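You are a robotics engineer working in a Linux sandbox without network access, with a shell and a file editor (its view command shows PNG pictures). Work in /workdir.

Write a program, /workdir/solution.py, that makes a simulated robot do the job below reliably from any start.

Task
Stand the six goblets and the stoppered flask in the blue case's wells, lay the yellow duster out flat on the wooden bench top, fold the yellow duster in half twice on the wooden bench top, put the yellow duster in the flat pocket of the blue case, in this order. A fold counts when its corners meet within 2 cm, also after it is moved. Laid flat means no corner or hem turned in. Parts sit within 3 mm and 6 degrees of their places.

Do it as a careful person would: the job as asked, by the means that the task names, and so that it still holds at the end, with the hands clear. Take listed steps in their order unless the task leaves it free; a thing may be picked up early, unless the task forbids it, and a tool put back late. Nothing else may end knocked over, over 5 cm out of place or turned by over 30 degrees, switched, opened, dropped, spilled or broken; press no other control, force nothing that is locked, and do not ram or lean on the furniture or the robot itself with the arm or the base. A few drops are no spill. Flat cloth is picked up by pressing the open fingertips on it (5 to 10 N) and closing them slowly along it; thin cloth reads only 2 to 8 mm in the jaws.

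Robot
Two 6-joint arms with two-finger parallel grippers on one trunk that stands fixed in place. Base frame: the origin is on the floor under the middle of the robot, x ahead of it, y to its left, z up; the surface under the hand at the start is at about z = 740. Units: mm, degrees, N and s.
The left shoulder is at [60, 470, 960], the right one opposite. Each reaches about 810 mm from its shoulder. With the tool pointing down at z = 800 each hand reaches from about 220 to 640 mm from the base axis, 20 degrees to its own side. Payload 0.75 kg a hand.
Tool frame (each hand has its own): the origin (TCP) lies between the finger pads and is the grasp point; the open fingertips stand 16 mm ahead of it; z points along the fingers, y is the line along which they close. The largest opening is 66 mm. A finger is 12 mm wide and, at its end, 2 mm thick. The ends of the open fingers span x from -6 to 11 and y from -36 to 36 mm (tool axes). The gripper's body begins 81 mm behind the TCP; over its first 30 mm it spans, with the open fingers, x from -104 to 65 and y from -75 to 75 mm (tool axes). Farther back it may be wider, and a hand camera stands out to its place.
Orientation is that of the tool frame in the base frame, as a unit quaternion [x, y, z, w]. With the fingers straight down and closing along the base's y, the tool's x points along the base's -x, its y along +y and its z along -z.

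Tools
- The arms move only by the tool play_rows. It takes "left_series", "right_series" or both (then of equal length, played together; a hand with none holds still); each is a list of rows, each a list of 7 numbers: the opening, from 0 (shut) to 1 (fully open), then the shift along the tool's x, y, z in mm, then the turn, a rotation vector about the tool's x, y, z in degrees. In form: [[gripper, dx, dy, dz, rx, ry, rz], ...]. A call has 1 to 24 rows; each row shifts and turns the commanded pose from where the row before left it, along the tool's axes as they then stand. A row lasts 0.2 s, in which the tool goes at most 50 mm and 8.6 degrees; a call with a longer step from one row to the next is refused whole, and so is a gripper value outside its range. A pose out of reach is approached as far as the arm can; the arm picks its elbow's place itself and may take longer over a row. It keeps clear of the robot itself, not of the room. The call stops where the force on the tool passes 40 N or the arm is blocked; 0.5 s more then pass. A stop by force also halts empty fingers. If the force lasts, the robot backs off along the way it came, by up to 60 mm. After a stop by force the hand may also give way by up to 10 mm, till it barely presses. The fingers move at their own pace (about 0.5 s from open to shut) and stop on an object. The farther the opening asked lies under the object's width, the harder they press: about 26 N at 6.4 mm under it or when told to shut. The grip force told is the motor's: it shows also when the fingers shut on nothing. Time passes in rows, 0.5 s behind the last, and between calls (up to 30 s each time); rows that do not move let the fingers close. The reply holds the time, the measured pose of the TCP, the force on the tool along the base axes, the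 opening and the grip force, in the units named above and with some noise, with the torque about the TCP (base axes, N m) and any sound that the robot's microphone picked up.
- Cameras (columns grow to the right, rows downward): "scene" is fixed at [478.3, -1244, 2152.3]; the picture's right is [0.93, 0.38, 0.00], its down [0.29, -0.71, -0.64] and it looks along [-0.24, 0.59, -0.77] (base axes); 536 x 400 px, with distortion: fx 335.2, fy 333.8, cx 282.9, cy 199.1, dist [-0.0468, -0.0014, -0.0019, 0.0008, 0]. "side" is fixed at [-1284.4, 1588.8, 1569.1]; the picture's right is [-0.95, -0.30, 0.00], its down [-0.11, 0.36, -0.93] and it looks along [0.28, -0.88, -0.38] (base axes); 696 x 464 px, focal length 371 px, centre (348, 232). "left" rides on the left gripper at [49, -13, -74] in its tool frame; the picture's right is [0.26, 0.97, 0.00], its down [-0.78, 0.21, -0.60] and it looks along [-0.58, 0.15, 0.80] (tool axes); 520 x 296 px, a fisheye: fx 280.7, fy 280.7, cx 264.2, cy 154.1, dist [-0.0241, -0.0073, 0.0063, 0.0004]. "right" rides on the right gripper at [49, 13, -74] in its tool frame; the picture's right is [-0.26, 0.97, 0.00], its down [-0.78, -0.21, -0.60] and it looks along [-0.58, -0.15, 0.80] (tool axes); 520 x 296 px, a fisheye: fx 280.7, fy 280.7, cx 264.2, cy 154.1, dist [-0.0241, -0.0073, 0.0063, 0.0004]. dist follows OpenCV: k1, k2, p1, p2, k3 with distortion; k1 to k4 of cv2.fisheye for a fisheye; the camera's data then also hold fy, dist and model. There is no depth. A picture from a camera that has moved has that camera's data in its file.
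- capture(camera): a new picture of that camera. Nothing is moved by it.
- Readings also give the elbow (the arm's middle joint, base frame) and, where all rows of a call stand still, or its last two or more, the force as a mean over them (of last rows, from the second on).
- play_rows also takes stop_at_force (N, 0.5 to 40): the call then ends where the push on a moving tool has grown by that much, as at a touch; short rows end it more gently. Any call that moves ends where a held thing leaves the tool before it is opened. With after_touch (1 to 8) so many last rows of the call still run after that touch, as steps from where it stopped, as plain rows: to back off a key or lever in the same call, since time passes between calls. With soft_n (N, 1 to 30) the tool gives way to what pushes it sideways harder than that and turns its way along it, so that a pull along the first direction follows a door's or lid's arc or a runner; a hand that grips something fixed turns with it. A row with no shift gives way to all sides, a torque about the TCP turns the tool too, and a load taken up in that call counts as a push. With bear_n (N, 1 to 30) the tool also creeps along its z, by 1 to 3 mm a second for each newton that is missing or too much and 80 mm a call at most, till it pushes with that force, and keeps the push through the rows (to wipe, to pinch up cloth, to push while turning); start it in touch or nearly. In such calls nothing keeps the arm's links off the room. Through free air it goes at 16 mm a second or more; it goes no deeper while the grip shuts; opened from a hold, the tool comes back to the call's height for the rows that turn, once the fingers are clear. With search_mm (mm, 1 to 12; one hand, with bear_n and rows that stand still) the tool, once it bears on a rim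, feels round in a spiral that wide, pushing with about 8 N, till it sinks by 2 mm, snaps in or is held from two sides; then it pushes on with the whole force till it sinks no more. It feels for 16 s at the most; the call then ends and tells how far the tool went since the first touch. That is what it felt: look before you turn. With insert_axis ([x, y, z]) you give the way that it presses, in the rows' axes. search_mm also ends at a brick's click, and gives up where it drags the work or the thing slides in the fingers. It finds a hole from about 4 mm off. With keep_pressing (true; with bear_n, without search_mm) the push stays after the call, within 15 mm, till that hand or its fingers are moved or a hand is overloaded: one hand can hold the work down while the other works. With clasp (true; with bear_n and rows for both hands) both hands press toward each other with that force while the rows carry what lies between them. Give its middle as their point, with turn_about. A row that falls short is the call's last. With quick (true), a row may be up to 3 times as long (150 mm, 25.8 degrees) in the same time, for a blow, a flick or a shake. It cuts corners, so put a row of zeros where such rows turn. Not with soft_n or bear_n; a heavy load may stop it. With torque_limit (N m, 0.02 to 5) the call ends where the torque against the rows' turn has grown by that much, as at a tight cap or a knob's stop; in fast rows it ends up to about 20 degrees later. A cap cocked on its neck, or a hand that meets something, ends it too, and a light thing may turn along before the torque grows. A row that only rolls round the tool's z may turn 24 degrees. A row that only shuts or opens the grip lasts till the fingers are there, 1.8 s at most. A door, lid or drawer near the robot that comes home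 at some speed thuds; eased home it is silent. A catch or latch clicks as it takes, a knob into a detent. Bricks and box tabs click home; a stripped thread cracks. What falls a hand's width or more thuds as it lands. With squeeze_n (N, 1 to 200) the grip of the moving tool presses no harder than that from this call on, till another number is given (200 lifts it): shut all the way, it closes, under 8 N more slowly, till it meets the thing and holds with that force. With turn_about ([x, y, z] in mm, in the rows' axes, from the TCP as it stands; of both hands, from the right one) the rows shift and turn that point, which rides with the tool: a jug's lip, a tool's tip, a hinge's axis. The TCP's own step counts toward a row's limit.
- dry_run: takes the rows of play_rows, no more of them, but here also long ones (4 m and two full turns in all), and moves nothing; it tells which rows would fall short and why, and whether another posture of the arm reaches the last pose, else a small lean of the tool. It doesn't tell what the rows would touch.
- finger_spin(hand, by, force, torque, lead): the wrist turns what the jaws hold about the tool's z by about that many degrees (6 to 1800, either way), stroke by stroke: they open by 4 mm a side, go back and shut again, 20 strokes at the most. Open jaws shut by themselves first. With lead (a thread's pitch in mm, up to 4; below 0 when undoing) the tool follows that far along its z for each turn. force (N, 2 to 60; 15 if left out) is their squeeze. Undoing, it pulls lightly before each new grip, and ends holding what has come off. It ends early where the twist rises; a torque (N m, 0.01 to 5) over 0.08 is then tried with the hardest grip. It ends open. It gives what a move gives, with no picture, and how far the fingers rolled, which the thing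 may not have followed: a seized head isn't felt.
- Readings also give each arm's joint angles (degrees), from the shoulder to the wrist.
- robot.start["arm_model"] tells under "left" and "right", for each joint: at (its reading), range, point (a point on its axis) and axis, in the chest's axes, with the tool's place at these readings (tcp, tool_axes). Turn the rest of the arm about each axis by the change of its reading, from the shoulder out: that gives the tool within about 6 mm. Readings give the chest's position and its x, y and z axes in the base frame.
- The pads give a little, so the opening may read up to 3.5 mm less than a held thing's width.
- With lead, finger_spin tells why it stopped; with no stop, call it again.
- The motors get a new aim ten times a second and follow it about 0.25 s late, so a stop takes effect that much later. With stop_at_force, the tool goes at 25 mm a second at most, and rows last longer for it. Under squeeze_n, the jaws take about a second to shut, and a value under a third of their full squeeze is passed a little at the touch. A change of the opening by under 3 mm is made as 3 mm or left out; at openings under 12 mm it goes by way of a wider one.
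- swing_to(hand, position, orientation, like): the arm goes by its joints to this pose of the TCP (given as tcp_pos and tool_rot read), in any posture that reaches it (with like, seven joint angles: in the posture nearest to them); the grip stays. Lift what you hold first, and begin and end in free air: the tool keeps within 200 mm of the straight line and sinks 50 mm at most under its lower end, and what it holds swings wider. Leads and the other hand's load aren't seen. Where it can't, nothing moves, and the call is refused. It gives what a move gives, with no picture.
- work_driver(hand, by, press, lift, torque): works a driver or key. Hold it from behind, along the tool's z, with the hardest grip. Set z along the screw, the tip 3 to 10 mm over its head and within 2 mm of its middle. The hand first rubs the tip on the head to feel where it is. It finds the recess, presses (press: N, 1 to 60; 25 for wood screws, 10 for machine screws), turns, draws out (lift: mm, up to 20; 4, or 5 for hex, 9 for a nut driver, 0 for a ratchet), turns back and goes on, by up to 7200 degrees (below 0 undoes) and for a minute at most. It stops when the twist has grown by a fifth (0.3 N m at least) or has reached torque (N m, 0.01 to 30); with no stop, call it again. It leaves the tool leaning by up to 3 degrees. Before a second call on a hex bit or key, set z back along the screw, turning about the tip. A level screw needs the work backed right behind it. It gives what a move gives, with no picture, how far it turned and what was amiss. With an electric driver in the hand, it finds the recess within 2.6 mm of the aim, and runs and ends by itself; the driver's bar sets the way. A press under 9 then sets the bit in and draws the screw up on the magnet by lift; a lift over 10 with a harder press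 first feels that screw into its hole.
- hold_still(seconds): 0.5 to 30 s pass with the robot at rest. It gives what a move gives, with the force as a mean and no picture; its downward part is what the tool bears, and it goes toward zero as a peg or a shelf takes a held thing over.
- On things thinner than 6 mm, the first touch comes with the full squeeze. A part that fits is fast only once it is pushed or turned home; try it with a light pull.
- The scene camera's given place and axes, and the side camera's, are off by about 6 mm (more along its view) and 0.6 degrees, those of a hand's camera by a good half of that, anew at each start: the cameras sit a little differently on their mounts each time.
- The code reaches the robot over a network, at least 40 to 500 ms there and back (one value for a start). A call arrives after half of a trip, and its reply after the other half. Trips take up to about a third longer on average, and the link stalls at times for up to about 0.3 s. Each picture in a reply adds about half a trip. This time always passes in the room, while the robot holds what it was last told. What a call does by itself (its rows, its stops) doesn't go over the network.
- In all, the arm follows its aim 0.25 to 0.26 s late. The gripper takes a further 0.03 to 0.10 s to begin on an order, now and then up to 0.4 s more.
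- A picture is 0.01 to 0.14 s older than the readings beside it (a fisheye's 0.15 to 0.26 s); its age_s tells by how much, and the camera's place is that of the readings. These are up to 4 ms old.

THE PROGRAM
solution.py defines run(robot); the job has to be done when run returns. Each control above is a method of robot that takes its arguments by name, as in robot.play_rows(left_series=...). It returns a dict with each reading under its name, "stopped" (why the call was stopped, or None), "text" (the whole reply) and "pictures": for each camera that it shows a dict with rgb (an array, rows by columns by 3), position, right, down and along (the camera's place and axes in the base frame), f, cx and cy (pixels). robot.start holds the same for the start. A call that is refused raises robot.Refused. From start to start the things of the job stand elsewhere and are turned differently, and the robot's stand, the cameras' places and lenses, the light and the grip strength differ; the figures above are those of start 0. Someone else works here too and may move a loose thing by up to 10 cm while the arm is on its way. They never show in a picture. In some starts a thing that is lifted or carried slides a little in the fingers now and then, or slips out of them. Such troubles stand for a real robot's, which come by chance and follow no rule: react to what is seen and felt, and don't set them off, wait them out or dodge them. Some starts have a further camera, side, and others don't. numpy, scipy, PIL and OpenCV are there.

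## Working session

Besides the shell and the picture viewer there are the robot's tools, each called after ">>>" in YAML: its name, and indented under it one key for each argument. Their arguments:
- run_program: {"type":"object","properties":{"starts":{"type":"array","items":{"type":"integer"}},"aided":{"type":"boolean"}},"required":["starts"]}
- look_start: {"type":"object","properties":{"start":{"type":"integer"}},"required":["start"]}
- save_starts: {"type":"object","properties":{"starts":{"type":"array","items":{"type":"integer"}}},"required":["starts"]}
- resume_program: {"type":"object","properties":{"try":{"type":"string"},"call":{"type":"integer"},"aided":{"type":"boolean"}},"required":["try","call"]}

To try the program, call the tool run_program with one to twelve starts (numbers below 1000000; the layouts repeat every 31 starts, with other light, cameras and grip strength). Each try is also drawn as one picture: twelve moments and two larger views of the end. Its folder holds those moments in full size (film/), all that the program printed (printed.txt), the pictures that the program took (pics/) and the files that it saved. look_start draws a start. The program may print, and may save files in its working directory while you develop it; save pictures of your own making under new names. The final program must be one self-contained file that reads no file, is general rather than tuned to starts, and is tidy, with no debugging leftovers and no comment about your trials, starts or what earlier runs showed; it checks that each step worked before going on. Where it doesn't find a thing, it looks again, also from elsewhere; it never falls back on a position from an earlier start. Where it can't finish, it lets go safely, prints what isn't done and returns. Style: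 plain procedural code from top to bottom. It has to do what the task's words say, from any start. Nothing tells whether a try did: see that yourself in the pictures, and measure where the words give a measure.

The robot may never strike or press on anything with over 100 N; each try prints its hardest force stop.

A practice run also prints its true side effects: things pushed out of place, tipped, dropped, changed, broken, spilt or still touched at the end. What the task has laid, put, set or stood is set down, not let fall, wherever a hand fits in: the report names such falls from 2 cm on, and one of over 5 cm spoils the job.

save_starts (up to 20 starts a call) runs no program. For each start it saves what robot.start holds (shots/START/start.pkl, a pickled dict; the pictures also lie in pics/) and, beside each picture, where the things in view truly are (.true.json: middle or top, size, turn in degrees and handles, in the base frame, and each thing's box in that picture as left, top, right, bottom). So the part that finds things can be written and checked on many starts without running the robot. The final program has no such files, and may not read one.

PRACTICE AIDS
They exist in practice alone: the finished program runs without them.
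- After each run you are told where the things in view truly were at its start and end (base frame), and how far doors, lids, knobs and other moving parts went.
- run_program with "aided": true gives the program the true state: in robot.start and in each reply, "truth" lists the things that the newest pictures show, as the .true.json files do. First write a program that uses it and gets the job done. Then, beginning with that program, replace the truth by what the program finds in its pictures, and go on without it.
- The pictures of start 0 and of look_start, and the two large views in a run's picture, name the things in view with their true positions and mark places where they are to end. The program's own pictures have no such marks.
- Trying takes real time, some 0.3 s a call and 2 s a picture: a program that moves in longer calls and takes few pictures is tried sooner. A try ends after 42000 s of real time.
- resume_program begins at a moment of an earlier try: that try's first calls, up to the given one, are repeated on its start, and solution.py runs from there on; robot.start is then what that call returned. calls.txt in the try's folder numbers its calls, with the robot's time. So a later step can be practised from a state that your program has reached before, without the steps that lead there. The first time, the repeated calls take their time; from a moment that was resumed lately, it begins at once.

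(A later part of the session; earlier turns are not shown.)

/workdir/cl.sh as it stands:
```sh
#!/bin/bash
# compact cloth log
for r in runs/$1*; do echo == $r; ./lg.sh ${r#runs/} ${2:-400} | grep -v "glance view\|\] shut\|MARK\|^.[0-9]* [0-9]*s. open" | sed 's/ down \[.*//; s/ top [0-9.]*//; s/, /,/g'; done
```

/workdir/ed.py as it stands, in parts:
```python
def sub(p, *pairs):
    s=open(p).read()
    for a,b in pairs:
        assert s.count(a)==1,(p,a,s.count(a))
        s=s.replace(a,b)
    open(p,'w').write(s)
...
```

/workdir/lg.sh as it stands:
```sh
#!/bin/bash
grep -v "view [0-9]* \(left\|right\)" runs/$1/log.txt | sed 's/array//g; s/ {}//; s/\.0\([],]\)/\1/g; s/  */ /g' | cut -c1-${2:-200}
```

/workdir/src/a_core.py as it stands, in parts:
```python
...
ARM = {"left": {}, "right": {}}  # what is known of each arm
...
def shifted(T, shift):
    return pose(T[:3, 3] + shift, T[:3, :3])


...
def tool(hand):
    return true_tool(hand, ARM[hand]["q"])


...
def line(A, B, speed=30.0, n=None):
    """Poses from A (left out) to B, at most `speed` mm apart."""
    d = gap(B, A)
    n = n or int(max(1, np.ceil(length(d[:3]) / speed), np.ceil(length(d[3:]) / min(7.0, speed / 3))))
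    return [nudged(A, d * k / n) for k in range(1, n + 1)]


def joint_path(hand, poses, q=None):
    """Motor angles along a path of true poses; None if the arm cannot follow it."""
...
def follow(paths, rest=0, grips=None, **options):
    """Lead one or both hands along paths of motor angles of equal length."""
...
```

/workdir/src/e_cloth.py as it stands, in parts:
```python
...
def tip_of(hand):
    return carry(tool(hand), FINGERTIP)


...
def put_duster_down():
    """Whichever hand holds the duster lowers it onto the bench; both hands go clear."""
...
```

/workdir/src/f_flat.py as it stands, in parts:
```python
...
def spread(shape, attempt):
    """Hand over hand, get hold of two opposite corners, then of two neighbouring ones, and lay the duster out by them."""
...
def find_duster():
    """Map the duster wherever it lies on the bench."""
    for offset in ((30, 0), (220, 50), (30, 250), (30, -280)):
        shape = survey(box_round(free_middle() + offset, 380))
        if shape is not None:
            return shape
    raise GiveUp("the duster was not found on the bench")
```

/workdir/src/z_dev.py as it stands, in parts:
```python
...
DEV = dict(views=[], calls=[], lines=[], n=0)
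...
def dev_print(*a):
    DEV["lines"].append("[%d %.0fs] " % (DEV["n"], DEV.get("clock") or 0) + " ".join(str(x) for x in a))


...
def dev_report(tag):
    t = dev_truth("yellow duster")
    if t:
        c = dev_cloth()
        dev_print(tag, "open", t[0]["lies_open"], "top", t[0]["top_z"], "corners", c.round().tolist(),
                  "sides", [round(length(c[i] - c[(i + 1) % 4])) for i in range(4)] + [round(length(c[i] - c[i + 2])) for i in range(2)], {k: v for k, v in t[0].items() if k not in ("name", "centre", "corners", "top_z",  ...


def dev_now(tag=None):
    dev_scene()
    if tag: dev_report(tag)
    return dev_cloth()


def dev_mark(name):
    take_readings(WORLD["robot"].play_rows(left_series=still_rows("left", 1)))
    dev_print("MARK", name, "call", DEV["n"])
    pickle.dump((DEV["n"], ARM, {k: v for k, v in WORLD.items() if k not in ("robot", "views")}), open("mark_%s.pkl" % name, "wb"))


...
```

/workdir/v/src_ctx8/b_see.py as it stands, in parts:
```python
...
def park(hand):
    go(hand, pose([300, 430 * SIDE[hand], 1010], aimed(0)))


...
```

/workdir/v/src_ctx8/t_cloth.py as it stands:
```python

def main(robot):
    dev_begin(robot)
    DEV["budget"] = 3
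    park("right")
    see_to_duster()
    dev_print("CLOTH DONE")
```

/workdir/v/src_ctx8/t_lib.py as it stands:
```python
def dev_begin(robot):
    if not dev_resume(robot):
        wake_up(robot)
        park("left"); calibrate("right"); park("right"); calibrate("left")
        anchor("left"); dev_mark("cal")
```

```bash
cd /workdir && python3 - <<'EOF'
from ed import sub, swap
sub('src/f_fold.py', ('''    dev_now("laid"); dev_mark("laid"); dev_print([tip_of(h).round(1) for h in ARM])  #DEV
    # As the jaws open, the far fingers tip the pleats over; left standing, they would push the upper half along.
    away = {hand: joint_path(hand, line(tool(hand), shifted(tool(hand), (-42, 0, 0)), n=7)) for hand in ARM}
    if all(away.values()):
        follow(away, grips=(0, 8, 16, 16, 16, 16, 16))
    dev_now("opened"); dev_print([tip_of(h).round(1) for h in ARM])  #DEV
''', ''))
EOF
grep -n "679\.\|678\." runs/070_start3/calls.txt; tail -3 runs/070_start3/calls.txt; cat src/t_cloth.py; sed -n '/^def dev_budget/,/^def /p' src/*.py | head; cat > src/t_respread.py <<'EOF'


def main(robot):
    dev_begin(robot)
    park("right")
    try:
        spread(find_duster(), 1)
    except Mishap as mishap:
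        dev_print("MISHAP", mishap); dev_now("mishap")
        put_duster_down()
    dev_print(find_duster()["area"]); dev_report("end")
EOF
./build.sh t_respread runs/070_start3/mark_fold1.pkl; cat src/d_cloth_see.py
```

```text
281:281 679.2 s play_rows
279 677.2 s play_rows
280 677.6 s capture
281 679.2 s play_rows

def main(robot):
    dev_begin(robot)
    DEV["budget"] = 2
    park("right")
    see_to_duster()
    dev_print("CLOTH DONE")
def dev_budget():
    DEV["mishaps"] = DEV.get("mishaps", 0) + 1
    if DEV["mishaps"] > DEV.get("budget", 99): raise GiveUp("dev budget")
runs/070_start3/mark_fold1.pkl call 329


# ---------------------------------------------------------------- seeing the duster

MAP_ORIGIN = np.array([130.0, -260.0])
MAP_SHAPE = (690, 1060)


def yellowness(view):
    """Over 1 where a pixel shows the duster, about 0 on the bench."""
    r, g, b = np.moveaxis(cv2.GaussianBlur(view["image"], (0, 0), 0.7) + 6, -1, 0)
    hue = np.log(g / b) - 0.9 * np.log(r / g)
    wood = (np.abs(hue - 0.08) < 0.17) & (r > 1.1 * g) & (g > 1.1 * b) & (g > 60) & (r < 255)
    base, redness = (np.median(hue[wood]), np.median((r / g)[wood])) if wood.sum() > 500 else (0.06, 1.22)
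    unclipped = np.where(r > 255, np.maximum(r, np.minimum(g, 240) * redness), r)
    score = (np.log(g / b) - 0.9 * np.log(unclipped / g) - base) / 0.2
    score = np.maximum(score, np.where(b < 0.96 * g, (g - 238) / 15, 0))
    return np.where((r > 0.95 * g) & (g > 35), np.minimum(score, 2), 0).astype(np.float32)


def map_points(cells):
    return np.asarray(cells, float) + MAP_ORIGIN


def bench_map(view, z=BENCH + 1, slant=1.5):
    """The picture's yellowness on a 1 mm map of the level z; nan where it does not show."""
    x, y = MAP_ORIGIN
    grid = level_grid(x, x + MAP_SHAPE[0], y, y + MAP_SHAPE[1], z, 1.0)
    pixels = project(view, grid)
    score = np.where(ARM[view["hand"]]["fingers"], np.nan, yellowness(view)).astype(np.float32)
    flat = sample(score, pixels, np.nan)
    eye = view["T"][:3, 3]
    flat[np.hypot(grid[..., 0] - eye[0], grid[..., 1] - eye[1]) > slant * (eye[2] - z)] = np.nan
    return flat


def largest_patch(mask):
    """The largest joined part of a mask, with its holes filled."""
    contours, _ = cv2.findContours(mask.astype(np.uint8), cv2.RETR_EXTERNAL, cv2.CHAIN_APPROX_NONE)
    patch = np.zeros(mask.shape, np.uint8)
    if contours:
        cv2.drawContours(patch, [max(contours, key=cv2.contourArea)], -1, 1, -1)
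    return patch > 0


def outline_of(patch):
    """Points 1 mm apart round a patch of the map, anticlockwise."""
    contour = max(cv2.findContours(patch.astype(np.uint8), cv2.RETR_EXTERNAL, cv2.CHAIN_APPROX_NONE)[0], key=len)
    points = gaussian_filter1d(map_points(contour[:, 0, ::-1]), 1.0, axis=0, mode="wrap")
    if np.sum(points[:, 0] * np.roll(points[:, 1], -1) - points[:, 1] * np.roll(points[:, 0], -1)) < 0:
        points = points[::-1]
    points = np.vstack([points, points[:1]])
    run = np.r_[0, np.cumsum(np.linalg.norm(np.diff(points, axis=0), axis=1))]
    return np.stack([np.interp(np.arange(0, run[-1], 1.0), run, column) for column in points.T], 1)


def cross2(a, b):
    return a[..., 0] * b[..., 1] - a[..., 1] * b[..., 0]


def fit_line(points):
    """A point on the line through points, and its direction."""
    return points.mean(0), np.linalg.svd(points - points.mean(0), full_matrices=False)[2][0]


def shape_from(flat):
    """The duster as a map shows it, or None."""
    patch = largest_patch(cv2.morphologyEx((np.nan_to_num(flat) > 1).astype(np.uint8), cv2.MORPH_OPEN, disk(1)))
    if patch.sum() < 1500:
        return None
    outline = outline_of(patch)
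    cells = np.rint(outline - MAP_ORIGIN).astype(int)
    doubtful = grown(np.isnan(flat) & ~patch, 3)[cells[:, 0], cells[:, 1]]
    return dict(patch=patch, outline=outline, doubtful=doubtful, area=float(patch.sum()),
                middle=map_points(np.argwhere(patch).mean(0)))


def depth_in(shape, spot):
    """How far inside the duster's outline a spot lies."""
    return cv2.pointPolygonTest(shape["outline"].astype(np.float32), (float(spot[0]), float(spot[1])), True)


def frame_of(shape):
    """The four-sided figure that fits the duster's outline: its corners, anticlockwise from the near right."""
    points = shape["outline"][~shape["doubtful"] & (shape["outline"][:, 0] > BENCH_EDGE + 6)]
    corners = cv2.boxPoints(cv2.minAreaRect(shape["outline"].astype(np.float32))).astype(float)
    corners = corners[np.argsort([(heading(c - corners.mean(0)) + 180) % 360 for c in corners])]
    for reach in (22, 10, 5):
        lines = []
        for a, b in zip(corners, np.roll(corners, -1, 0)):
            along = (points - a) @ (b - a) / length(b - a) ** 2
            near = points[(along > 0.1) & (along < 0.9) & (np.abs(cross2(unit(b - a), points - a)) < reach)]
            lines.append(fit_line(near) if len(near) > 0.3 * length(b - a) else (a, unit(b - a)))
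        corners = np.array([p + u * cross2(q - p, v) / cross2(u, v) for (p, u), (q, v) in zip(lines[-1:] + lines, lines)])
    return corners


def box_round(spot, size):
    """Points along the sides of a square."""
    steps = np.linspace(-size / 2, size / 2, 7)
    return np.array([(x, y) for x in steps for y in steps if size / 2 in (abs(x), abs(y))]) + np.asarray(spot)[:2]


def overhead(points, twist):
    """The pose from which the left camera shows most of these places of the bench, as much from above as it can."""
    arm, points = ARM["left"], np.c_[points, np.full(len(points), BENCH)]
    free = cv2.distanceTransform(np.pad(~arm["fingers"], 1).astype(np.uint8), cv2.DIST_L2, 3)[1:-1, 1:-1]
    middle, plans = (points.min(0) + points.max(0)) / 2, []
    for distance, slant, lean, swing in product(range(280, 581, 60), (24, 34, 44), (0, 10, 20, 30), range(-twist, twist + 1, 45)):
        R = aimed(bearing("left", middle), lean) @ turn(2, swing) @ turn(1, slant)
        sight = R @ turn(2, -15) @ turn(1, -slant) @ UP
        T = pose(middle - distance * sight - R @ arm["mount"][:3, 3], R)
        shown = np.minimum(sample(free, project(arm["lens"], points, T @ arm["mount"])), 8).mean() / 8
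        plans.append((distance / 60 + lean / 6 + abs(swing) / 90 - 100 * shown, T))
    for _, T in sorted(plans, key=lambda plan: plan[0]):
        if (reachable("left", T) and length((T[:3, 3] - shoulder("left"))[:2]) > 215
                and clearance("left", T, FULL) > 30 and hands_apart("left", T) > 60):
            return T
    raise GiveUp("the left camera cannot be brought over the duster")


def glance(points, twist=135):
    """A map from one picture of these places."""
    go("left", overhead(points, twist), grip=FULL, rest=2)
    return bench_map(snap("left"))


def survey(points):
    """Map the duster, which is expected within these places; look again wherever its outline is hidden."""
    flat, shape = np.full(MAP_SHAPE, np.nan, np.float32), None
    for _ in range(4):
        flat = np.where(np.isnan(flat), glance(points), flat)
        shape = shape_from(flat)
        if shape is None or shape["doubtful"].sum() < 6:
            break
        hidden = shape["outline"][shape["doubtful"]]
        points = box_round(hidden[np.argsort(np.linalg.norm(hidden - hidden[0], axis=1))[len(hidden) // 3]], 220)
    dev_shape(shape, flat)  #DEV
    return shape


def low_points(view, top):
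    """Where the outline of the duster hanging from `top` points down: the camera's place, the ray there, and one along either side."""
    fingers = ARM[view["hand"]]["fingers"]
    axis = project(view, top - np.arange(60, 420, 20)[:, None] * UP)
    near = cv2.polylines(np.zeros(fingers.shape, np.uint8), [axis.astype(np.int32)], False, 1, 290) > 0
    cloth = largest_patch((yellowness(view) > 0.9) & near & ~fingers)
    if cloth.sum() < 300:
        return []
    pixels = max(cv2.findContours(cloth.astype(np.uint8), cv2.RETR_EXTERNAL, cv2.CHAIN_APPROX_NONE)[0], key=len)[:, 0]
    hidden = grown(np.pad(fingers | ~near, 1, constant_values=True), 4)[pixels[:, 1] + 1, pixels[:, 0] + 1]
    sights = rays(view, gaussian_filter1d(pixels.astype(float), 1.0, axis=0, mode="wrap"))
    inward = unit(np.roll(sights, 10, 0) - sights) + unit(np.roll(sights, -10, 0) - sights)
    pointed = inward[:, 2] * np.linalg.norm(inward, axis=1)
    lows = np.flatnonzero((pointed == maximum_filter1d(pointed, 25, mode="wrap")) & (pointed > 0.25) & ~hidden)
    return [np.array([view["T"][:3, 3], *sights[np.array([k, k - 26, k + 26]) % len(sights)]])
            for k in lows[np.argsort(sights[lows, 2])][:4]]


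def meeting_point(lows):
    squares = [np.eye(3) - np.outer(low[1], low[1]) for low in lows]
    return np.linalg.solve(sum(squares), sum(square @ low[0] for square, low in zip(squares, lows)))


def hems_at(lows):
    """The directions of the two hems that meet in a corner, from its outline in several pictures."""
    fits = []
    for swaps in product((0, 1), repeat=len(lows) - 1):
        hems, misfit = [], 0
        for side in (0, 1):
            edges = [(low[1], low[2 + (side ^ swap)]) for low, swap in zip(lows, (0, *swaps))]
            _, sizes, axes = np.linalg.svd([unit(np.cross(*edge)) for edge in edges])
            hems.append(axes[2] * np.sign(axes[2] @ sum(b - a for a, b in edges)))
            misfit += sizes[2]
        fits.append((misfit + 0.15 * abs(hems[0] @ hems[1]), hems))
    return min(fits, key=lambda fit: fit[0])[1]


def lowest_corner(hand, top, height, drop):
    """Look from five sides at the duster hanging from `top`: its lowest corner, at least `drop` lower, and the hems there."""
    aim, seen, corners = np.r_[top[:2], height + 30], [], []
    for swing in (30, 10, -10, -30, -50):
        poses = [viewing_pose(hand, aim - lower * UP, bearing(hand, top) + SIDE[hand] * swing, tilt, 280)
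                 for lower in (0, 30, 60, 120) for tilt in sorted(range(24, 79, 3), key=lambda t: abs(t - 54))]
        go(hand, next(T for T in poses if reachable(hand, T)), grip=FULL, rest=3)
        seen.append(low_points(snap(hand), top))
        if seen[-1]:
            eye, ray = seen[-1][0][:2]
            aim[2] = np.clip(eye[2] + ray[2] * length((top - eye)[:2]), height - 70, height + 70) + 30
    for i, j in combinations(range(5), 2):
        for pair in product(seen[i], seen[j]) if j - i > 1 else ():
            spot = meeting_point(pair)
            misses = [[length(np.cross(spot - low[0], low[1])) for low in lows] for lows in seen]
            agreeing = [lows[int(np.argmin(miss))] for lows, miss in zip(seen, misses) if min(miss, default=9) < 3.5]
            if len(agreeing) > 2 and length((spot - top)[:2]) < 140 and top[2] - spot[2] > drop:
                corners.append((meeting_point(agreeing), agreeing))
    if not corners:
        return None
    tip, agreeing = min(corners, key=lambda corner: corner[0][2] - 6 * len(corner[1]))
    hems = hems_at(agreeing); c = dev_now(); k = None if c is None else np.linalg.norm(c - tip, axis=1).argmin()  #DEV
    dev_print("lowest", hand, tip.round(), "views", len(agreeing), "hang", round(top[2] - tip[2]), "angle", round(np.degrees(np.arccos(hems[0] @ hems[1]))), "" if c is None else ("c%d" % k, "err", (tip - c[k]).round(), "others", (np.sort(c[:, 2]) - tip[2]).round()))  #DEV
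    return tip, hems_at(agreeing)
```

>>> resume_program:
  try: "070_start3"
  call: 281
  aided: true

```text
start 3: the program ran to its end; ended at 914 s after 99 calls; force stops 0; side effects: none; picture: runs/071_start3/film.png
truly, at the start (base frame, mm): small goblet middle [522.0, -309.0, 782.0], turned 81.0 degrees; small goblet middle [310.0, -241.0, 782.0], turned -147.0 degrees; small goblet middle [375.0, -161.0, 782.0], turned -26.0 degrees; small goblet middle [423.0, -244.0, 782.0], turned -159.0 degrees; small goblet middle [484.0, -172.0, 782.0], turned -30.0 degrees; small goblet middle [450.0, -302.0, 782.0], turned -76.0 degrees; engraved flask middle [555.0, -175.0, 805.0], turned -90.0 degrees; flask stopper middle [511.0, -257.0, 771.0], turned 36.0 degrees; yellow duster middle [518.0, 335.0, 757.0], its own corners [[425.0, 293.0, 741.0], [437.0, 372.0, 741.0], [604.0, 340.0, 741.0], [515.0, 242.0, 741.0]], 29% lying open; wooden bench top top [630.0, 110.0, 740.0], turned 90.0 degrees; flat pocket of the blue case top [384.0, -17.0, 756.0], turned 90.0 degrees; goblet set board middle [445.0, -110.0, 753.0], turned -90.0 degrees; blue presentation case middle [445.0, -17.0, 767.0], turned -90.0 degrees
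truly, at the end (base frame, mm): small goblet middle [522.0, -309.0, 782.0], turned 81.0 degrees; small goblet middle [310.0, -241.0, 782.0], turned -147.0 degrees; small goblet middle [375.0, -161.0, 782.0], turned -26.0 degrees; small goblet middle [423.0, -244.0, 782.0], turned -159.0 degrees; small goblet middle [484.0, -172.0, 782.0], turned -30.0 degrees; small goblet middle [450.0, -302.0, 782.0], turned -76.0 degrees; engraved flask middle [555.0, -175.0, 805.0], turned -90.0 degrees; yellow duster middle [342.0, 237.0, 742.0], its own corners [[217.0, 375.0, 733.0], [486.0, 363.0, 742.0], [458.0, 97.0, 744.0], [217.0, 111.0, 714.0]], 90% lying open; wooden bench top top [630.0, 110.0, 740.0], turned 90.0 degrees; flat pocket of the blue case top [384.0, -17.0, 756.0], turned 90.0 degrees; goblet set board middle [445.0, -110.0, 753.0], turned -90.0 degrees
truly, parts that move: brown carton front bottom flap turns from 90 (shut) to 0 (open) degrees: 0 at the start, 0 to 0 on the way, 0 at the end; brown carton left bottom flap turns from 90 (shut) to 0 (open) degrees: 0 at the start, 0 to 0 on the way, 0 at the end
```

```bash
cd /workdir && ./cl.sh 071 | cut -c1-220 | grep -v "map view\| then "
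```

```text
== runs/071_start3
[338 701s] pinch left [309. 327. 744.] yaw -30 tilt 0
[339 704s] stopped: stopped in row 7 (left hand): the held thing left the tool; the commanded pose is now the measured one
[342 709s] width 1.7
[355 734s] lowest right [ 392. 19. 1157.] views 5 hang 214 angle 95 ('c3','err',([1.,2.,3.]),'others',([ -3.,44.,65.,146.]))
[355 734s] clamp right [ 390. 13. 1184. 116. 150. 54.] normal off 48
[359 748s] clamped 1.7 span 197 corners in tool [[15,-2,-17],[-74,-14,36]]
[376 780s] lowest left [ 405. 119. 1037.] views 3 hang 335 angle 151 ('c1','err',([ 1.,-1.,1.]),'others',([ -1.,90.,135.,324.]))
[388 800s] lowest left [ 397. 57. 1001.] views 3 hang 332 angle 92 ('c1','err',([0.,4.,3.]),'others',([ -3.,88.,137.,336.]))
[388 800s] clamp left [ 391. 52. 1028. -101. 130. -112.] normal off 20
[392 813s] clamped 1.5 span 309 corners in tool [[-12,-2,-14],[35,11,102]]
[395 825s] stretch [ 4.2 26.9 0.8] span 320 [(1.5,([-3.2,-0.6,-4.3])),(1.7,([ -8.1,-12.9,-6.2]))]
[396 829s] stretch [ 0.5 6. -0.3] span 326 [(1.5,([-2. ,-2.3,-2.7])),(1.7,([-6.3,-9.2,-4.5]))]
[401 839s] draped open 0.39 corners [[310,329,741],[493,419,819],[330,282,741],[396,108,810]] sides [218,227,199,247,50,326]
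[405 849s] apex [298. 322.] -66 slack 1.5
[408 857s] pinch left [353. 277. 744.] yaw -66 tilt 0
[411 868s] width 2.1
[413 876s] stretch [ 3.4 29. -0.9] span 172 [(2.1,([ 5.9,-4. ,2.5])),(1.7,([ 1.2,3.2,-4.7]))]
[414 880s] stretch [-1. 10.1 -1.2] span 182 [(2.1,([ 8.5,-6.5,4.2])),(1.7,([12.4,21. ,5. ]))]
[417 883s] hung open 0.13 corners [[329,375,1068],[364,356,837],[320,114,871],[334,113,1081]] sides [234,248,210,262,327,345]
[428 913s] 70507.0
[428 913s] end open 0.9 corners [[218,373,733],[487,359,742],[456,93,744],[215,110,714]] sides [269,267,243,265,368,370]
[428 913s] real time 984
```

```bash
cd /workdir && cat src/h_set.py; sed -n '1,30p;/^def go(/,$p' src/a_core.py; sed -n '/^def park/,/^def recentre/p;/^def follow_case/,/^def viewing_pose/p' src/b_see.py; cat src/t_set.py
```

```text
# ---------------------------------------------------------------- moving the goblets, the flask and its stopper

# For each kind: heights at which it is held, the point of the fingers that holds it, the opening before and after.
HOLDS = dict(goblet=((47, 52), (3, 0, 0), 54, 42), flask=((104,), (3, 0, 2), 50, 38), stopper=((20.5,), (4, 0, 11), 42, 32))
RODS = dict(goblet=[(0, 60, 17)], flask=[(0, 66, 25.5), (66, 107, 12.5)], stopper=[(0, 24, 11), (24, 39, 6)])
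# A thing's way down to its place: aside, above, lean. The low edge of its foot enters a well first and finds the wall.
STRAIGHT = [(0, height, 0) for height in (26, 20, 15, 11, 8, 5, 2, 0, -2)]
WAYS_IN = dict(
    goblet=[(4.5, 30, 16), (4.5, 23, 16), (4.5, 17, 16), (4.5, 13, 16), (4.5, 10.5, 16), (3, 9.5, 16), (1, 8.5, 16),
            (-1, 7, 16), (-1.5, 5, 13), (-1, 3, 9), (-0.5, 1.5, 5), (0, -0.5, 2), (0, -2, 0)],
    flask=[(4, 30, 9), (4, 23, 9), (4, 17, 9), (4, 13, 9), (4, 10.5, 9), (2.5, 9.5, 9), (1, 9, 9),
           (-0.5, 8, 8), (-1.5, 6.5, 6), (-1, 4.5, 3), (-0.5, 2, 1), (0, 0, 0), (0, -2, 0)],
    stopper=STRAIGHT)
ANY_TURN = range(-180, 180, 12)


def rods_of(things):
    return [(carry(thing["T"], a * UP), carry(thing["T"], b * UP), radius)
            for thing in things for a, b, radius in RODS[thing["kind"]]]


def rods_about(things, but=None):
    """What stands in the way: the stopper's block and these things."""
    block = carry(WORLD["board"], [*BLOCK, BOARD])
    return [(block, block + 14 * UP, 19)] + rods_of([thing for thing in things if thing is not but])


def is_upright(T):
    return T[2, 2] > 0.9


def tidied(T):
    """The same pose of a thing; if it lies, with its y axis level."""
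    return T if is_upright(T) else pose(T[:3, 3], turn(2, heading(T[:3, 2])) @ turn(1, np.degrees(np.arccos(T[2, 2]))))


def skin(kind):
    """Points on a thing, in its own frame."""
    ring = np.array([toward(a) for a in range(0, 360, 30)])
    return np.vstack([h * UP + r * ring for h, r, _ in SHAPES[kind][1::2]])


def room_for(points, rods):
    return min(rod_distance(points, *rod).min() for rod in rods)


def grips_on(thing):
    """Ways to hold a thing: poses of the tool in its frame."""
    heights, pad = HOLDS[thing["kind"]][:2]
    angles = [(0, tilt) for tilt in range(0, 51, 5)]
    if not is_upright(thing["T"]):
        pad = np.maximum(pad, (0, 0, 6))
        angles = [(yaw, tilt) for yaw in (0, 180) for tilt in range(-130, 131, 5)
                  if (thing["T"][:3, :3] @ aimed(yaw, tilt))[2, 2] < -0.6]
    return [pose(height * UP - aimed(*both) @ pad, aimed(*both)) for height in heights for both in angles]


def backed_off(T):
    """The pose from which the hand looks at what it is about to take at T."""
    return shifted(T, 22 * UP - 38 * T[:3, 2])


def ease(T):
    """From 0 down: how much the right arm is cramped or twisted at T."""
    if not reachable("right", T):
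        return -np.inf
    q = true_joints("right", T, USUAL)
    wrist = T[:3, 3] - LINKS[5, 2] * T[:3, 2] - shoulder("right")
    return -max(250 - length(wrist[:2]), 0) / 15 - abs(q[3]) / 60 - abs(q[5]) / 60 - max(30 - q[4], 0) / 4


def best_turn(T, grip, turns, width, rods):
    """For a thing at T that may be turned on the spot: the merit of the best pose of the tool, and that pose."""
    best = (-np.inf, None)
    for angle in turns:
        at = nudged(T, np.r_[0, 0, 0, angle * (T[:3, 2] if is_upright(T) else UP)]) @ grip
        poses = backed_off(at), shifted(at, 35 * UP), shifted(at, 5 * toward(bearing("right", at[:3, 3])) - 4 * UP)
        if ease(at) + 12 > best[0] and all(reachable("right", P) for P in poses):
            room = clearance("right", at, width, rods)
            if room > 2 and min(clearance("right", P, width, rods) for P in poses[:2]) > 3:
                tried = sum(length(gap(at, P)) < 25 for P in WORLD["in vain"])
                best = max(best, (min(room, 12) + ease(at) - 6 * tried, at), key=lambda entry: entry[0])
    return best


def plan_transfer(candidates, goal, things):
    """Which of these things to bring to the goal, and how: (thing, grip, tool's pose to take it, its pose at the goal)."""
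    best, placings = (-np.inf, None), {}
    for thing in candidates:
        _, _, before, after = HOLDS[thing["kind"]]
        rods = rods_about(things, thing)
        if room_for(carry(goal, skin(thing["kind"]))[-24:], rods) < 0:
            continue
        for grip in grips_on(thing):
            if grip.tobytes() not in placings:
                placings[grip.tobytes()] = best_turn(goal, grip, ANY_TURN, after, rods)
            merit, leave = placings[grip.tobytes()]
            merit -= 5 * (1 + grip[2, 2]) + length((thing["T"] - goal)[:2, 3]) / 200 + 20 * (thing["share"] < 0.5)
            if merit + 12 > best[0]:
                more, at = best_turn(thing["T"], grip, ANY_TURN if is_upright(thing["T"]) else [0], before, rods)
                if merit + more > best[0]:
                    best = (merit + more, (thing, grip, at, leave @ inverse(grip)))
    dev_print("plan", round(best[0], 1), best[1] and [best[1][0]["kind"]] + [(T[:3, 3].round(), round(heading(T[:2, 1]) - 90), round(np.degrees(np.arccos(-T[2, 2])))) for T in (best[1][2], best[1][3] @ best[1][1])])  #DEV
    return best[1]


def free_places(kind, things):
    """Poses on free felt for a thing that needs another grip: standing, then lying level on either side."""
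    spots = carry(WORLD["board"], level_grid(-90, 100, -260, -160, BOARD, 30.0).reshape(-1, 3))
    rods = rods_about(things)
    spots = sorted(spots, key=lambda spot: -min(room_for(spot[None] + 10 * UP, rods), 90) + 0.1 * abs(spot[0] - 450))[:3]
    lying = [pose(spot + RADIUS[kind] * UP, turn(1, 90) @ turn(2, roll)) @ pose(-HEIGHT[kind] / 2 * UP)
             for spot in spots for roll in (0, 180)]
    return [pose(spot) for spot in spots] + lying


def next_job(things):
    """The next transfer, with the place that it fills, if any, and the other things; None if there is none."""
    home = {thing["place"]: thing["T"] for thing in things if thing.get("home")}
    goals = [(kind, well, well_pose(well)) for kind, well in PLACES if well not in home]
    if FLASK_WELL in home and "mouth" not in home:
        goals.append(("stopper", "mouth", pose(carry(home[FLASK_WELL], PLUGGED[:3, 3]))))
    for kind, place, goal in goals:
        loose = [dict(thing, T=tidied(thing["T"])) for thing in things if thing["kind"] == kind and not thing.get("home")]
        scene = loose + [thing for thing in things if thing["kind"] != kind or thing.get("home")]
        lying = [thing for thing in loose if not is_upright(thing["T"])]
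        for candidates, T, filled in [(loose, goal, place)] + [(lying, T, None) for T in free_places(kind, things)]:
            plan = plan_transfer(candidates, T, scene) if candidates else None
            if plan:
                return (*plan, filled, [thing for thing in scene if thing is not plan[0]])
    return None


def travel(T, rods, load=None):
    """Bring the right hand to T: up, across and down, as low as it and its load stay clear."""
    anchor("right")
    start, width = tool("right"), max(ARM["right"]["width"], ARM["right"]["grip"])
    goal = true_joints("right", T, USUAL)

    def room(q):
        P = true_tool("right", q)
        points = carry(P, np.vstack([FINGERTIP] + ([] if load is None else [load])))
        return min(clearance("right", P, width, rods), case_distance(points).min(), points[:, 2].min() - BENCH,
                   room_for(points, rods))

    if goal is None:
        raise GiveUp("a pose of the right hand is out of its reach")
    first_room, last_room = (min(room(q) - 2, 1) for q in (ARM["right"]["q"], goal))
    for height in min(start[2, 3], T[2, 3]) + np.array([0, 20, 35, 50, 65, 80, 100, 125, 150, 180, 220]):
        first, last = (raised("right", P, height - P[2, 3]) if height > P[2, 3] else P for P in (start, T))
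        up = joint_path("right", line(start, first, 16))
        down = joint_path("right", [T] + line(T, last, 16), goal)
        if up is None or down is None:
            continue
        across = joint_path("right", line(first, last, 26), up[-1])
        if across is None or np.abs(across[-1] - down[-1]).max() > 1:
            across = joint_line("right", down[-1], up[-1])
        if all(room(q) > least for path, least in ((up[-1:] + across, 7), (up[1:], first_room), (down[2:], last_room))
               for q in path):
            dev_print("travel at", round(height), "rows", len(up), len(across), len(down))  #DEV
            return follow({"right": up * (first is not start) + across + down[-2::-1] * (last is not T)}, rest=1)
    raise GiveUp("the right hand finds no clear way")


# Where to look: the frame and the spot in it, the camera's heading and its distance.
SET_VIEWS = [("case", 120, 30, 20, 350), ("case", 90, 30, 55, 340), ("board", -30, -290, 30, 370), ("board", 0, -180, -25, 370)]
MORE_VIEWS = [("board", 170, -330, 0, 330), ("board", -120, -340, -30, 330), ("board", -140, -170, 60, 330),
              ("case", -70, 20, 45, 330), ("board", 170, -130, 25, 300)]


def survey_set(spots=SET_VIEWS):
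    """Look over case and board; returns the things found."""
    views = []
    for frame, x, y, yaw, distance in spots:
        spot = carry(WORLD[frame], [x, y, RIM])
        poses = [viewing_pose("right", spot, yaw, tilt, distance) for tilt in range(-15, 45, 5)]
        T = next((T for T in poses if ease(T) > -4), poses[-1])
        ARM["right"]["grip"] = FULL
        if views:
            go("right", T, rest=2)
        else:
            travel(T, WORLD.get("rods") or rods_about([]))
        views.append(snap("right"))
        views[-1]["tag"] = "set"  #DEV
        if follow_case(views[-1], 2.0 if len(views) == 1 else 0.3) < 40 and len(views) == 1:
            known, seen = WORLD["case"], match_case(views[0])
            WORLD["case"] = known if seen is None else seen
            if follow_case(views[0], 6.0) < 40:
                WORLD["case"] = known
    things = find_set(views)
    WORLD["rods"] = rods_about(things)
    for view in views: view["things"] = things  #DEV
    return things


def look_closely(thing, at, others):
    """Look at a thing from just before the pose `at`; returns its pose, or None if it is not there."""
    kind = thing["kind"]
    ARM["right"]["grip"] = HOLDS[kind][2]
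    travel(backed_off(at), rods_about(others + [thing]))
    play({"right": still_rows("right", 1)})
    view = snap("right")
    eye = view["T"][:3, 3]
    leave_out([view], [other for other in others if length(other["T"][:3, 3] - eye) < length(thing["T"][:3, 3] - eye)])
    T, share = fit_thing([view], kind, thing["T"], (5, 5, 1, 0.5, 0.5, 0.5) if is_upright(thing["T"]) else LOOSE, 6.0)
    if kind == "stopper" and "place" not in thing or not is_upright(thing["T"]):
        anew = fit_resting([view], kind, carry(thing["T"], (19 if kind == "stopper" else 8) * UP), 7.0)
        T, share = max((T, share + 0.08), anew, key=lambda fit: fit[1])
    if "place" in thing:
        T, share = max((T, share), fit_thing([view], kind, thing["T"], (4, 4, 3, 8, 8, 1), 6.0), key=lambda fit: fit[1])
    dev_print("take", kind, T is not None and gap(T, thing["T"]).round(1), round(share, 2)); view["things"] = [dict(kind=kind, T=T)] * (T is not None); view["tag"] = "take"  #DEV
    return tidied(T) if share > 0.4 else None


def take(kind, T, at, planned):
    """Close the fingers at `at` on the thing at T; returns the pose of the tool in its frame, or None."""
    why = move("right", at, speed=12, rest=1)
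    if length(gap(tool("right"), at)[:3]) > 1.5 and not why:
        why = move("right", at, rest=1)
    dev_print(" at", gap(tool("right"), at).round(1))  #DEV
    if why or length(gap(tool("right"), at)[:3]) > 5:
        return None
    held = inverse(tool("right")) @ T
    held[1, 3] -= carry(held, HOLDS[kind][0][0] * UP)[1]
    set_grip("right", 0)
    dev_print(" shut", ARM["right"]["width"], gap(tool("right"), at).round(1))  #DEV
    grip = inverse(held)
    return pose([0, 0, 0], turn(2, heading(planned[:2, 1]) - heading(grip[:2, 1]))) @ grip if holding() else None


def holding():
    return ARM["right"]["width"] > 12


def see_held(load, others):
    """Look at the held thing and note how it lies in the fingers now; returns the picture."""
    view, kind = snap("right"), load["kind"]
    hand, pad = view["T"] @ inverse(mount("right")), pose(HOLDS[kind][1])
    held = hand @ inverse(load["grip"])

    def fit(guess, spread):
        T, share = fit_thing([view], kind, guess, spread, 5.0)
        return T, share * min(len(edges_in_view(view, kind, T)[0]) / len(edges_in_view(view, kind, held)[0]), 1)

    T, share = fit(held, (2, 2, 3, 4, 4, 1))
    if share < 0.4:
        slid = max((fit(hand @ pad @ pose([0, 0, 0], turn(1, angle)) @ inverse(load["grip"] @ pad) @ pose(down * UP),
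                        (3, 3, 3, 5, 5, 1)) for angle in range(-30, 31, 10) for down in (-6, 0, 6)), key=lambda found: found[1])
        T, share = slid if slid[1] > max(share + 0.15, 0.42) else (T if share > 0.33 else held, share)
    dev_print("held", gap(T, held).round(1), round(share, 2)); view["things"] = [dict(kind=kind, T=T)]; view["tag"] = "held"  #DEV
    load["grip"] = inverse(T) @ hand
    leave_out([view], [dict(kind=kind, T=T)])
    view["hidden"] = thing_shadow(view, others + [dict(kind=kind, T=T)]) | finger_shadow(view)
    return view


def way_down(goal, grip, way, side):
    """The tool's poses that lead a held thing to its goal, leaning toward `side` on the way."""
    return [pose(goal[:3, 3] - aside * toward(side) + height * UP, spin(lean * toward(side + 90)) @ goal[:3, :3]) @ grip
            for aside, height, lean in way]


def best_side(kind, goal, grip, way, rods):
    """The side toward which a thing leans best; if all is equal, toward the camera."""
    def merit(side):
        poses = way_down(goal, grip, way, side)[:8:3]
        room = min(min(clearance("right", P, HOLDS[kind][3] - 8, rods), room_for(carry(P @ inverse(grip), skin(kind)), rods))
                   for P in poses)
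        return min(room, 10) + min(ease(P) for P in poses) + 2 * toward(side) @ (goal @ grip)[:3, 0]
    return max(range(0, 360, 15), key=merit)


def goal_in_view(view, goal, others):
    """Where a goal in a well or in the flask's mouth lies for the arm, as a picture from above it shows."""
    if goal[2, 3] > RIM:
        flask = next(other["T"] for other in others if other["kind"] == "flask")
        T, share = fit_thing([view], "flask", flask, (2, 2, 1, 0.5, 0.5, 0.5), 4.0)
        dev_print(" flask", gap(T, flask).round(1), round(share, 2)); view["things"].append(dict(kind="flask", T=T))  #DEV
        return carry(T, PLUGGED[:3, 3]) if share > 0.3 else goal[:3, 3]
    modelled, case = view["T"], WORLD["case"]
    follow_case(view, 1.0)
    goal[:] = WORLD["case"] @ inverse(case) @ goal
    return carry(modelled @ inverse(view["T"]), goal[:3, 3])


def press_down(T):
    """Press the right hand down toward T, harder step by step, and keep it from wandering aside meanwhile."""
    arm = ARM["right"]
    aim = joints_for("right", arm["command"], arm["q"])
    for _ in range(10):
        here, places, axes = chain("right", arm["q"])
        above = tool("right")[2, 3] - T[2, 3]
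        level = true_joints("right", shifted(T, above * UP), arm["q"])
        if arm["force"][2] > 25 or above < -3 and arm["force"][2] > 18 or level is None:
            break
        levers = np.cross(axes, here[:3, 3] - places)[:, 2] / 1000
        aim = aim + 0.7 * (level - arm["q"]) - 4 * np.degrees(levers / STIFFNESS)
        rows = rows_between(arm["command"], chain("right", aim)[0], arm["grip"])
        arm["command"] = chain("right", aim)[0]
        if play({"right": rows + still_rows("right", 2)}):
            return
        dev_press(T, aim)  #DEV
    arm["command"], pressing = chain("right", arm["q"])[0], arm["command"]
    play({"right": rows_between(pressing, arm["command"], arm["grip"])})


def bring_over(load, goal, way, rods):
    """Carry the held thing to where its way down begins; returns the side toward which it leans."""
    side = best_side(load["kind"], goal, load["grip"], way, rods)
    travel(way_down(goal, load["grip"], way, side)[0], rods, carry(inverse(load["grip"]), skin(load["kind"])))
    return side


def put_down(load, goal, place, others):
    """Bring the held thing to its goal and let go of it there; it stays in the hand if it will not go down."""
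    kind, rods = load["kind"], rods_about(others)
    way = WAYS_IN[kind] if place else STRAIGHT
    side = bring_over(load, goal, way, rods)
    for along, across in ((0, 0), (0, 0), (-1.5, 0), (0, 2), (0, -2), (2, 0)):
        if not holding():
            return
        grip, view = load["grip"], see_held(load, others)
        spot = goal_in_view(view, goal, others) if place else goal[:3, 3]
        poses = way_down(pose(spot + turn(2, side) @ [along, across, 0], goal[:3, :3]), load["grip"], way, side)
        if length(gap(grip, load["grip"])[3:]) > 8 or joint_path("right", poses) is None:
            _, leave = best_turn(goal, load["grip"], ANY_TURN, HOLDS[kind][3], rods)
            if leave is None:
                return
            goal = leave @ inverse(load["grip"])
            side = bring_over(load, goal, way, rods)
            continue
        dev_print(" side", side, "aim", (spot - goal[:3, 3]).round(1), along, across)  #DEV
        why = trace("right", poses, rest=1)
        above = (tool("right") @ inverse(load["grip"]))[2, 3] - spot[2]
        dev_print(" down", ((tool("right") @ inverse(load["grip"]))[:3, 3] - spot) @ turn(2, side), ARM["right"]["force"], ARM["right"]["width"])  #DEV
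        if above < (8 if place == "mouth" else 3.5) and not why:
            if place == "mouth":
                press_down(shifted(poses[-1], 2 * UP))
            WORLD["seated"] += [place] * holding()
            WORLD["rods"] = rods + rods_of([dict(kind=kind, T=goal)])
            load.clear()
            set_grip("right", HOLDS[kind][3])
            return
        if why:
            move("right", raised("right", tool("right"), 12))
            anchor("right")
        move("right", poses[0], speed=8, rest=1)
        if above > 15:
            return


def set_aside(load, others):
    """Put a held thing that did not go into its place down on free felt, standing or else lying."""
    for spot in free_places(load["kind"], others):
        _, leave = best_turn(spot, load["grip"], ANY_TURN, HOLDS[load["kind"]][3], rods_about(others))
        if leave is not None:
            return put_down(load, leave @ inverse(load["grip"]), None, others)


def back_off():
    """Draw the right hand out from what it has put down or missed."""
    T = tool("right")
    move("right", backed_off(T) if reachable("right", backed_off(T)) else raised("right", T, 50), speed=14)


def transfer(thing, planned, at, goal, place, others):
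    """Take a thing and put it down at its goal. Returns the things anew if it lay otherwise than planned."""
    kind, load = thing["kind"], {}
    T = look_closely(thing, at, others)
    if T is None:
        WORLD["misses"].append(middle_of(kind, thing["T"]))
        return None
    if T[:3, 2] @ thing["T"][:3, 2] < 0.97:
        return others + [dict(thing, T=T, share=1.0)]
    WORLD["seated"] = [filled for filled in WORLD["seated"] if filled not in (place, thing.get("place"))]
    grip = take(kind, T, shifted(at, T[:3, 3] - thing["T"][:3, 3]) if is_upright(T) else T @ planned, planned)
    if grip is not None:
        load.update(kind=kind, grip=grip)
        try:
            put_down(load, goal, place, others)
        except GiveUp as trouble:
            dev_print("trouble", trouble)  #DEV
            print("The %s did not go into its place: %s." % (kind, trouble))
        if load and holding():
            WORLD["in vain"].append(goal @ planned)
            set_aside(load, others)
        if load and holding():
            raise GiveUp("the %s in the right hand cannot be put down" % kind)
    if grip is None or load:
        set_grip("right", HOLDS[kind][2])
    back_off()
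    return None


def stand_set():
    """Stand the goblets and the flask in their wells and the stopper in the flask."""
    things, searches = survey_set(), 0
    for _ in range(32):
        dev_mark("set%d" % _)  #DEV
        if sum(bool(thing.get("home")) for thing in things) == len(PLACES) + 1:
            dev_print("SET DONE")  #DEV
            return
        job = next_job(things)
        if job is None:
            searches += 1
            if searches > 3:
                break
            things = survey_set(SET_VIEWS + MORE_VIEWS[::(-1) ** searches])
            continue
        try:
            things = transfer(*job) or survey_set()
        except GiveUp as trouble:
            dev_print("trouble", trouble)  #DEV
            if ARM["right"]["grip"] == 0 and holding():
                raise
            things = survey_set()
        WORLD["in vain"].append(job[2])
    raise GiveUp("not all of the goblets, the flask and its stopper could be found and reached")
from itertools import combinations, product

import cv2
import numpy as np
from scipy.ndimage import gaussian_filter1d, maximum_filter1d
from scipy.spatial.distance import cdist
from scipy.spatial.transform import Rotation

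# Lengths are in mm and angles in degrees. Heights count from the bench top = BENCH.
BENCH, BOARD, POCKET, INSERT, RIM = 740.0, 752.0, 756.0, 778.5, 782.0
BENCH_EDGE = 232.0               # x of the bench's near edge
SIDE = {"left": 1, "right": -1}
OTHER = {"left": "right", "right": "left"}
FULL = 66.0                      # largest opening
TIP = 16.0                       # fingertips ahead of the TCP
UP = np.array([0.0, 0.0, 1.0])

ARM = {"left": {}, "right": {}}  # what is known of each arm
WORLD = {}                       # the robot, the case's pose, the things found


class GiveUp(Exception):
    """The job cannot go on."""


class Mishap(Exception):
    """A step with the duster has not worked, and it has to be spread out anew."""


# ---------------------------------------------------------------- poses
def go(hand, T, grip=None, **options):
    """Move through free air to T: straight if the arm can, else by its joints."""
    anchor(hand)
    if grip is not None:
        ARM[hand]["grip"] = float(grip)
    goal = true_joints(hand, T, USUAL)
    if goal is None:
        raise GiveUp("a pose of the %s hand is out of its reach" % hand)
    path = joint_path(hand, line(tool(hand), T, 38.0))
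    if path is None or np.abs(path[-1] - goal).max() > 1:
        path = joint_line(hand, goal)
    return follow({hand: path}, **options)


def set_grip(hand, width, **options):
    ARM[hand]["grip"] = float(width)
    return play({hand: still_rows(hand, 2)}, **options)
def follow_case(view, spread):
    """Correct a picture's pose by the case, which may have shifted by about `spread`; returns the edges that fit."""
    C, case = view["T"], WORLD["case"]
    J = np.eye(6)[:, [0, 1, 5]]
    J[:3, 2] = np.radians(np.cross(UP, C[:3, 3] - case[:3, 3]))
    free = np.diag([1, 1, 0.05]) * spread ** 2
    doubt = POSE_NOISE + J @ free @ J.T
    T, _, fits = track_case(view, C, doubt)
    if fits >= 25:
        x, y, yaw = -free @ J.T @ np.linalg.solve(doubt, gap(T, C))
        WORLD["case"] = nudged(case, np.array([x, y, 0, 0, 0, yaw]))
        view["T"] = WORLD["case"] @ inverse(case) @ T
    dev_print("case", view.get("id"), "fits", fits, "moved", gap(WORLD["case"], WORLD["board"])[[0, 1, 5]].round(1), "camera", gap(view["T"], C).round(1)); view["case"] = WORLD["case"]  #DEV
    return fits


def look(hand):
    return fix_view(snap(hand))


def viewing_pose(hand, target, yaw, tilt, distance):
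def park(hand):
    go(hand, pose([300, 430 * SIDE[hand], 1010], aimed(0)))


def recentre(hand):
def main(robot):
    if not dev_resume(robot):
        wake_up(robot)
        park("left"); calibrate("right"); dev_mark("calr")
    stand_set()
```

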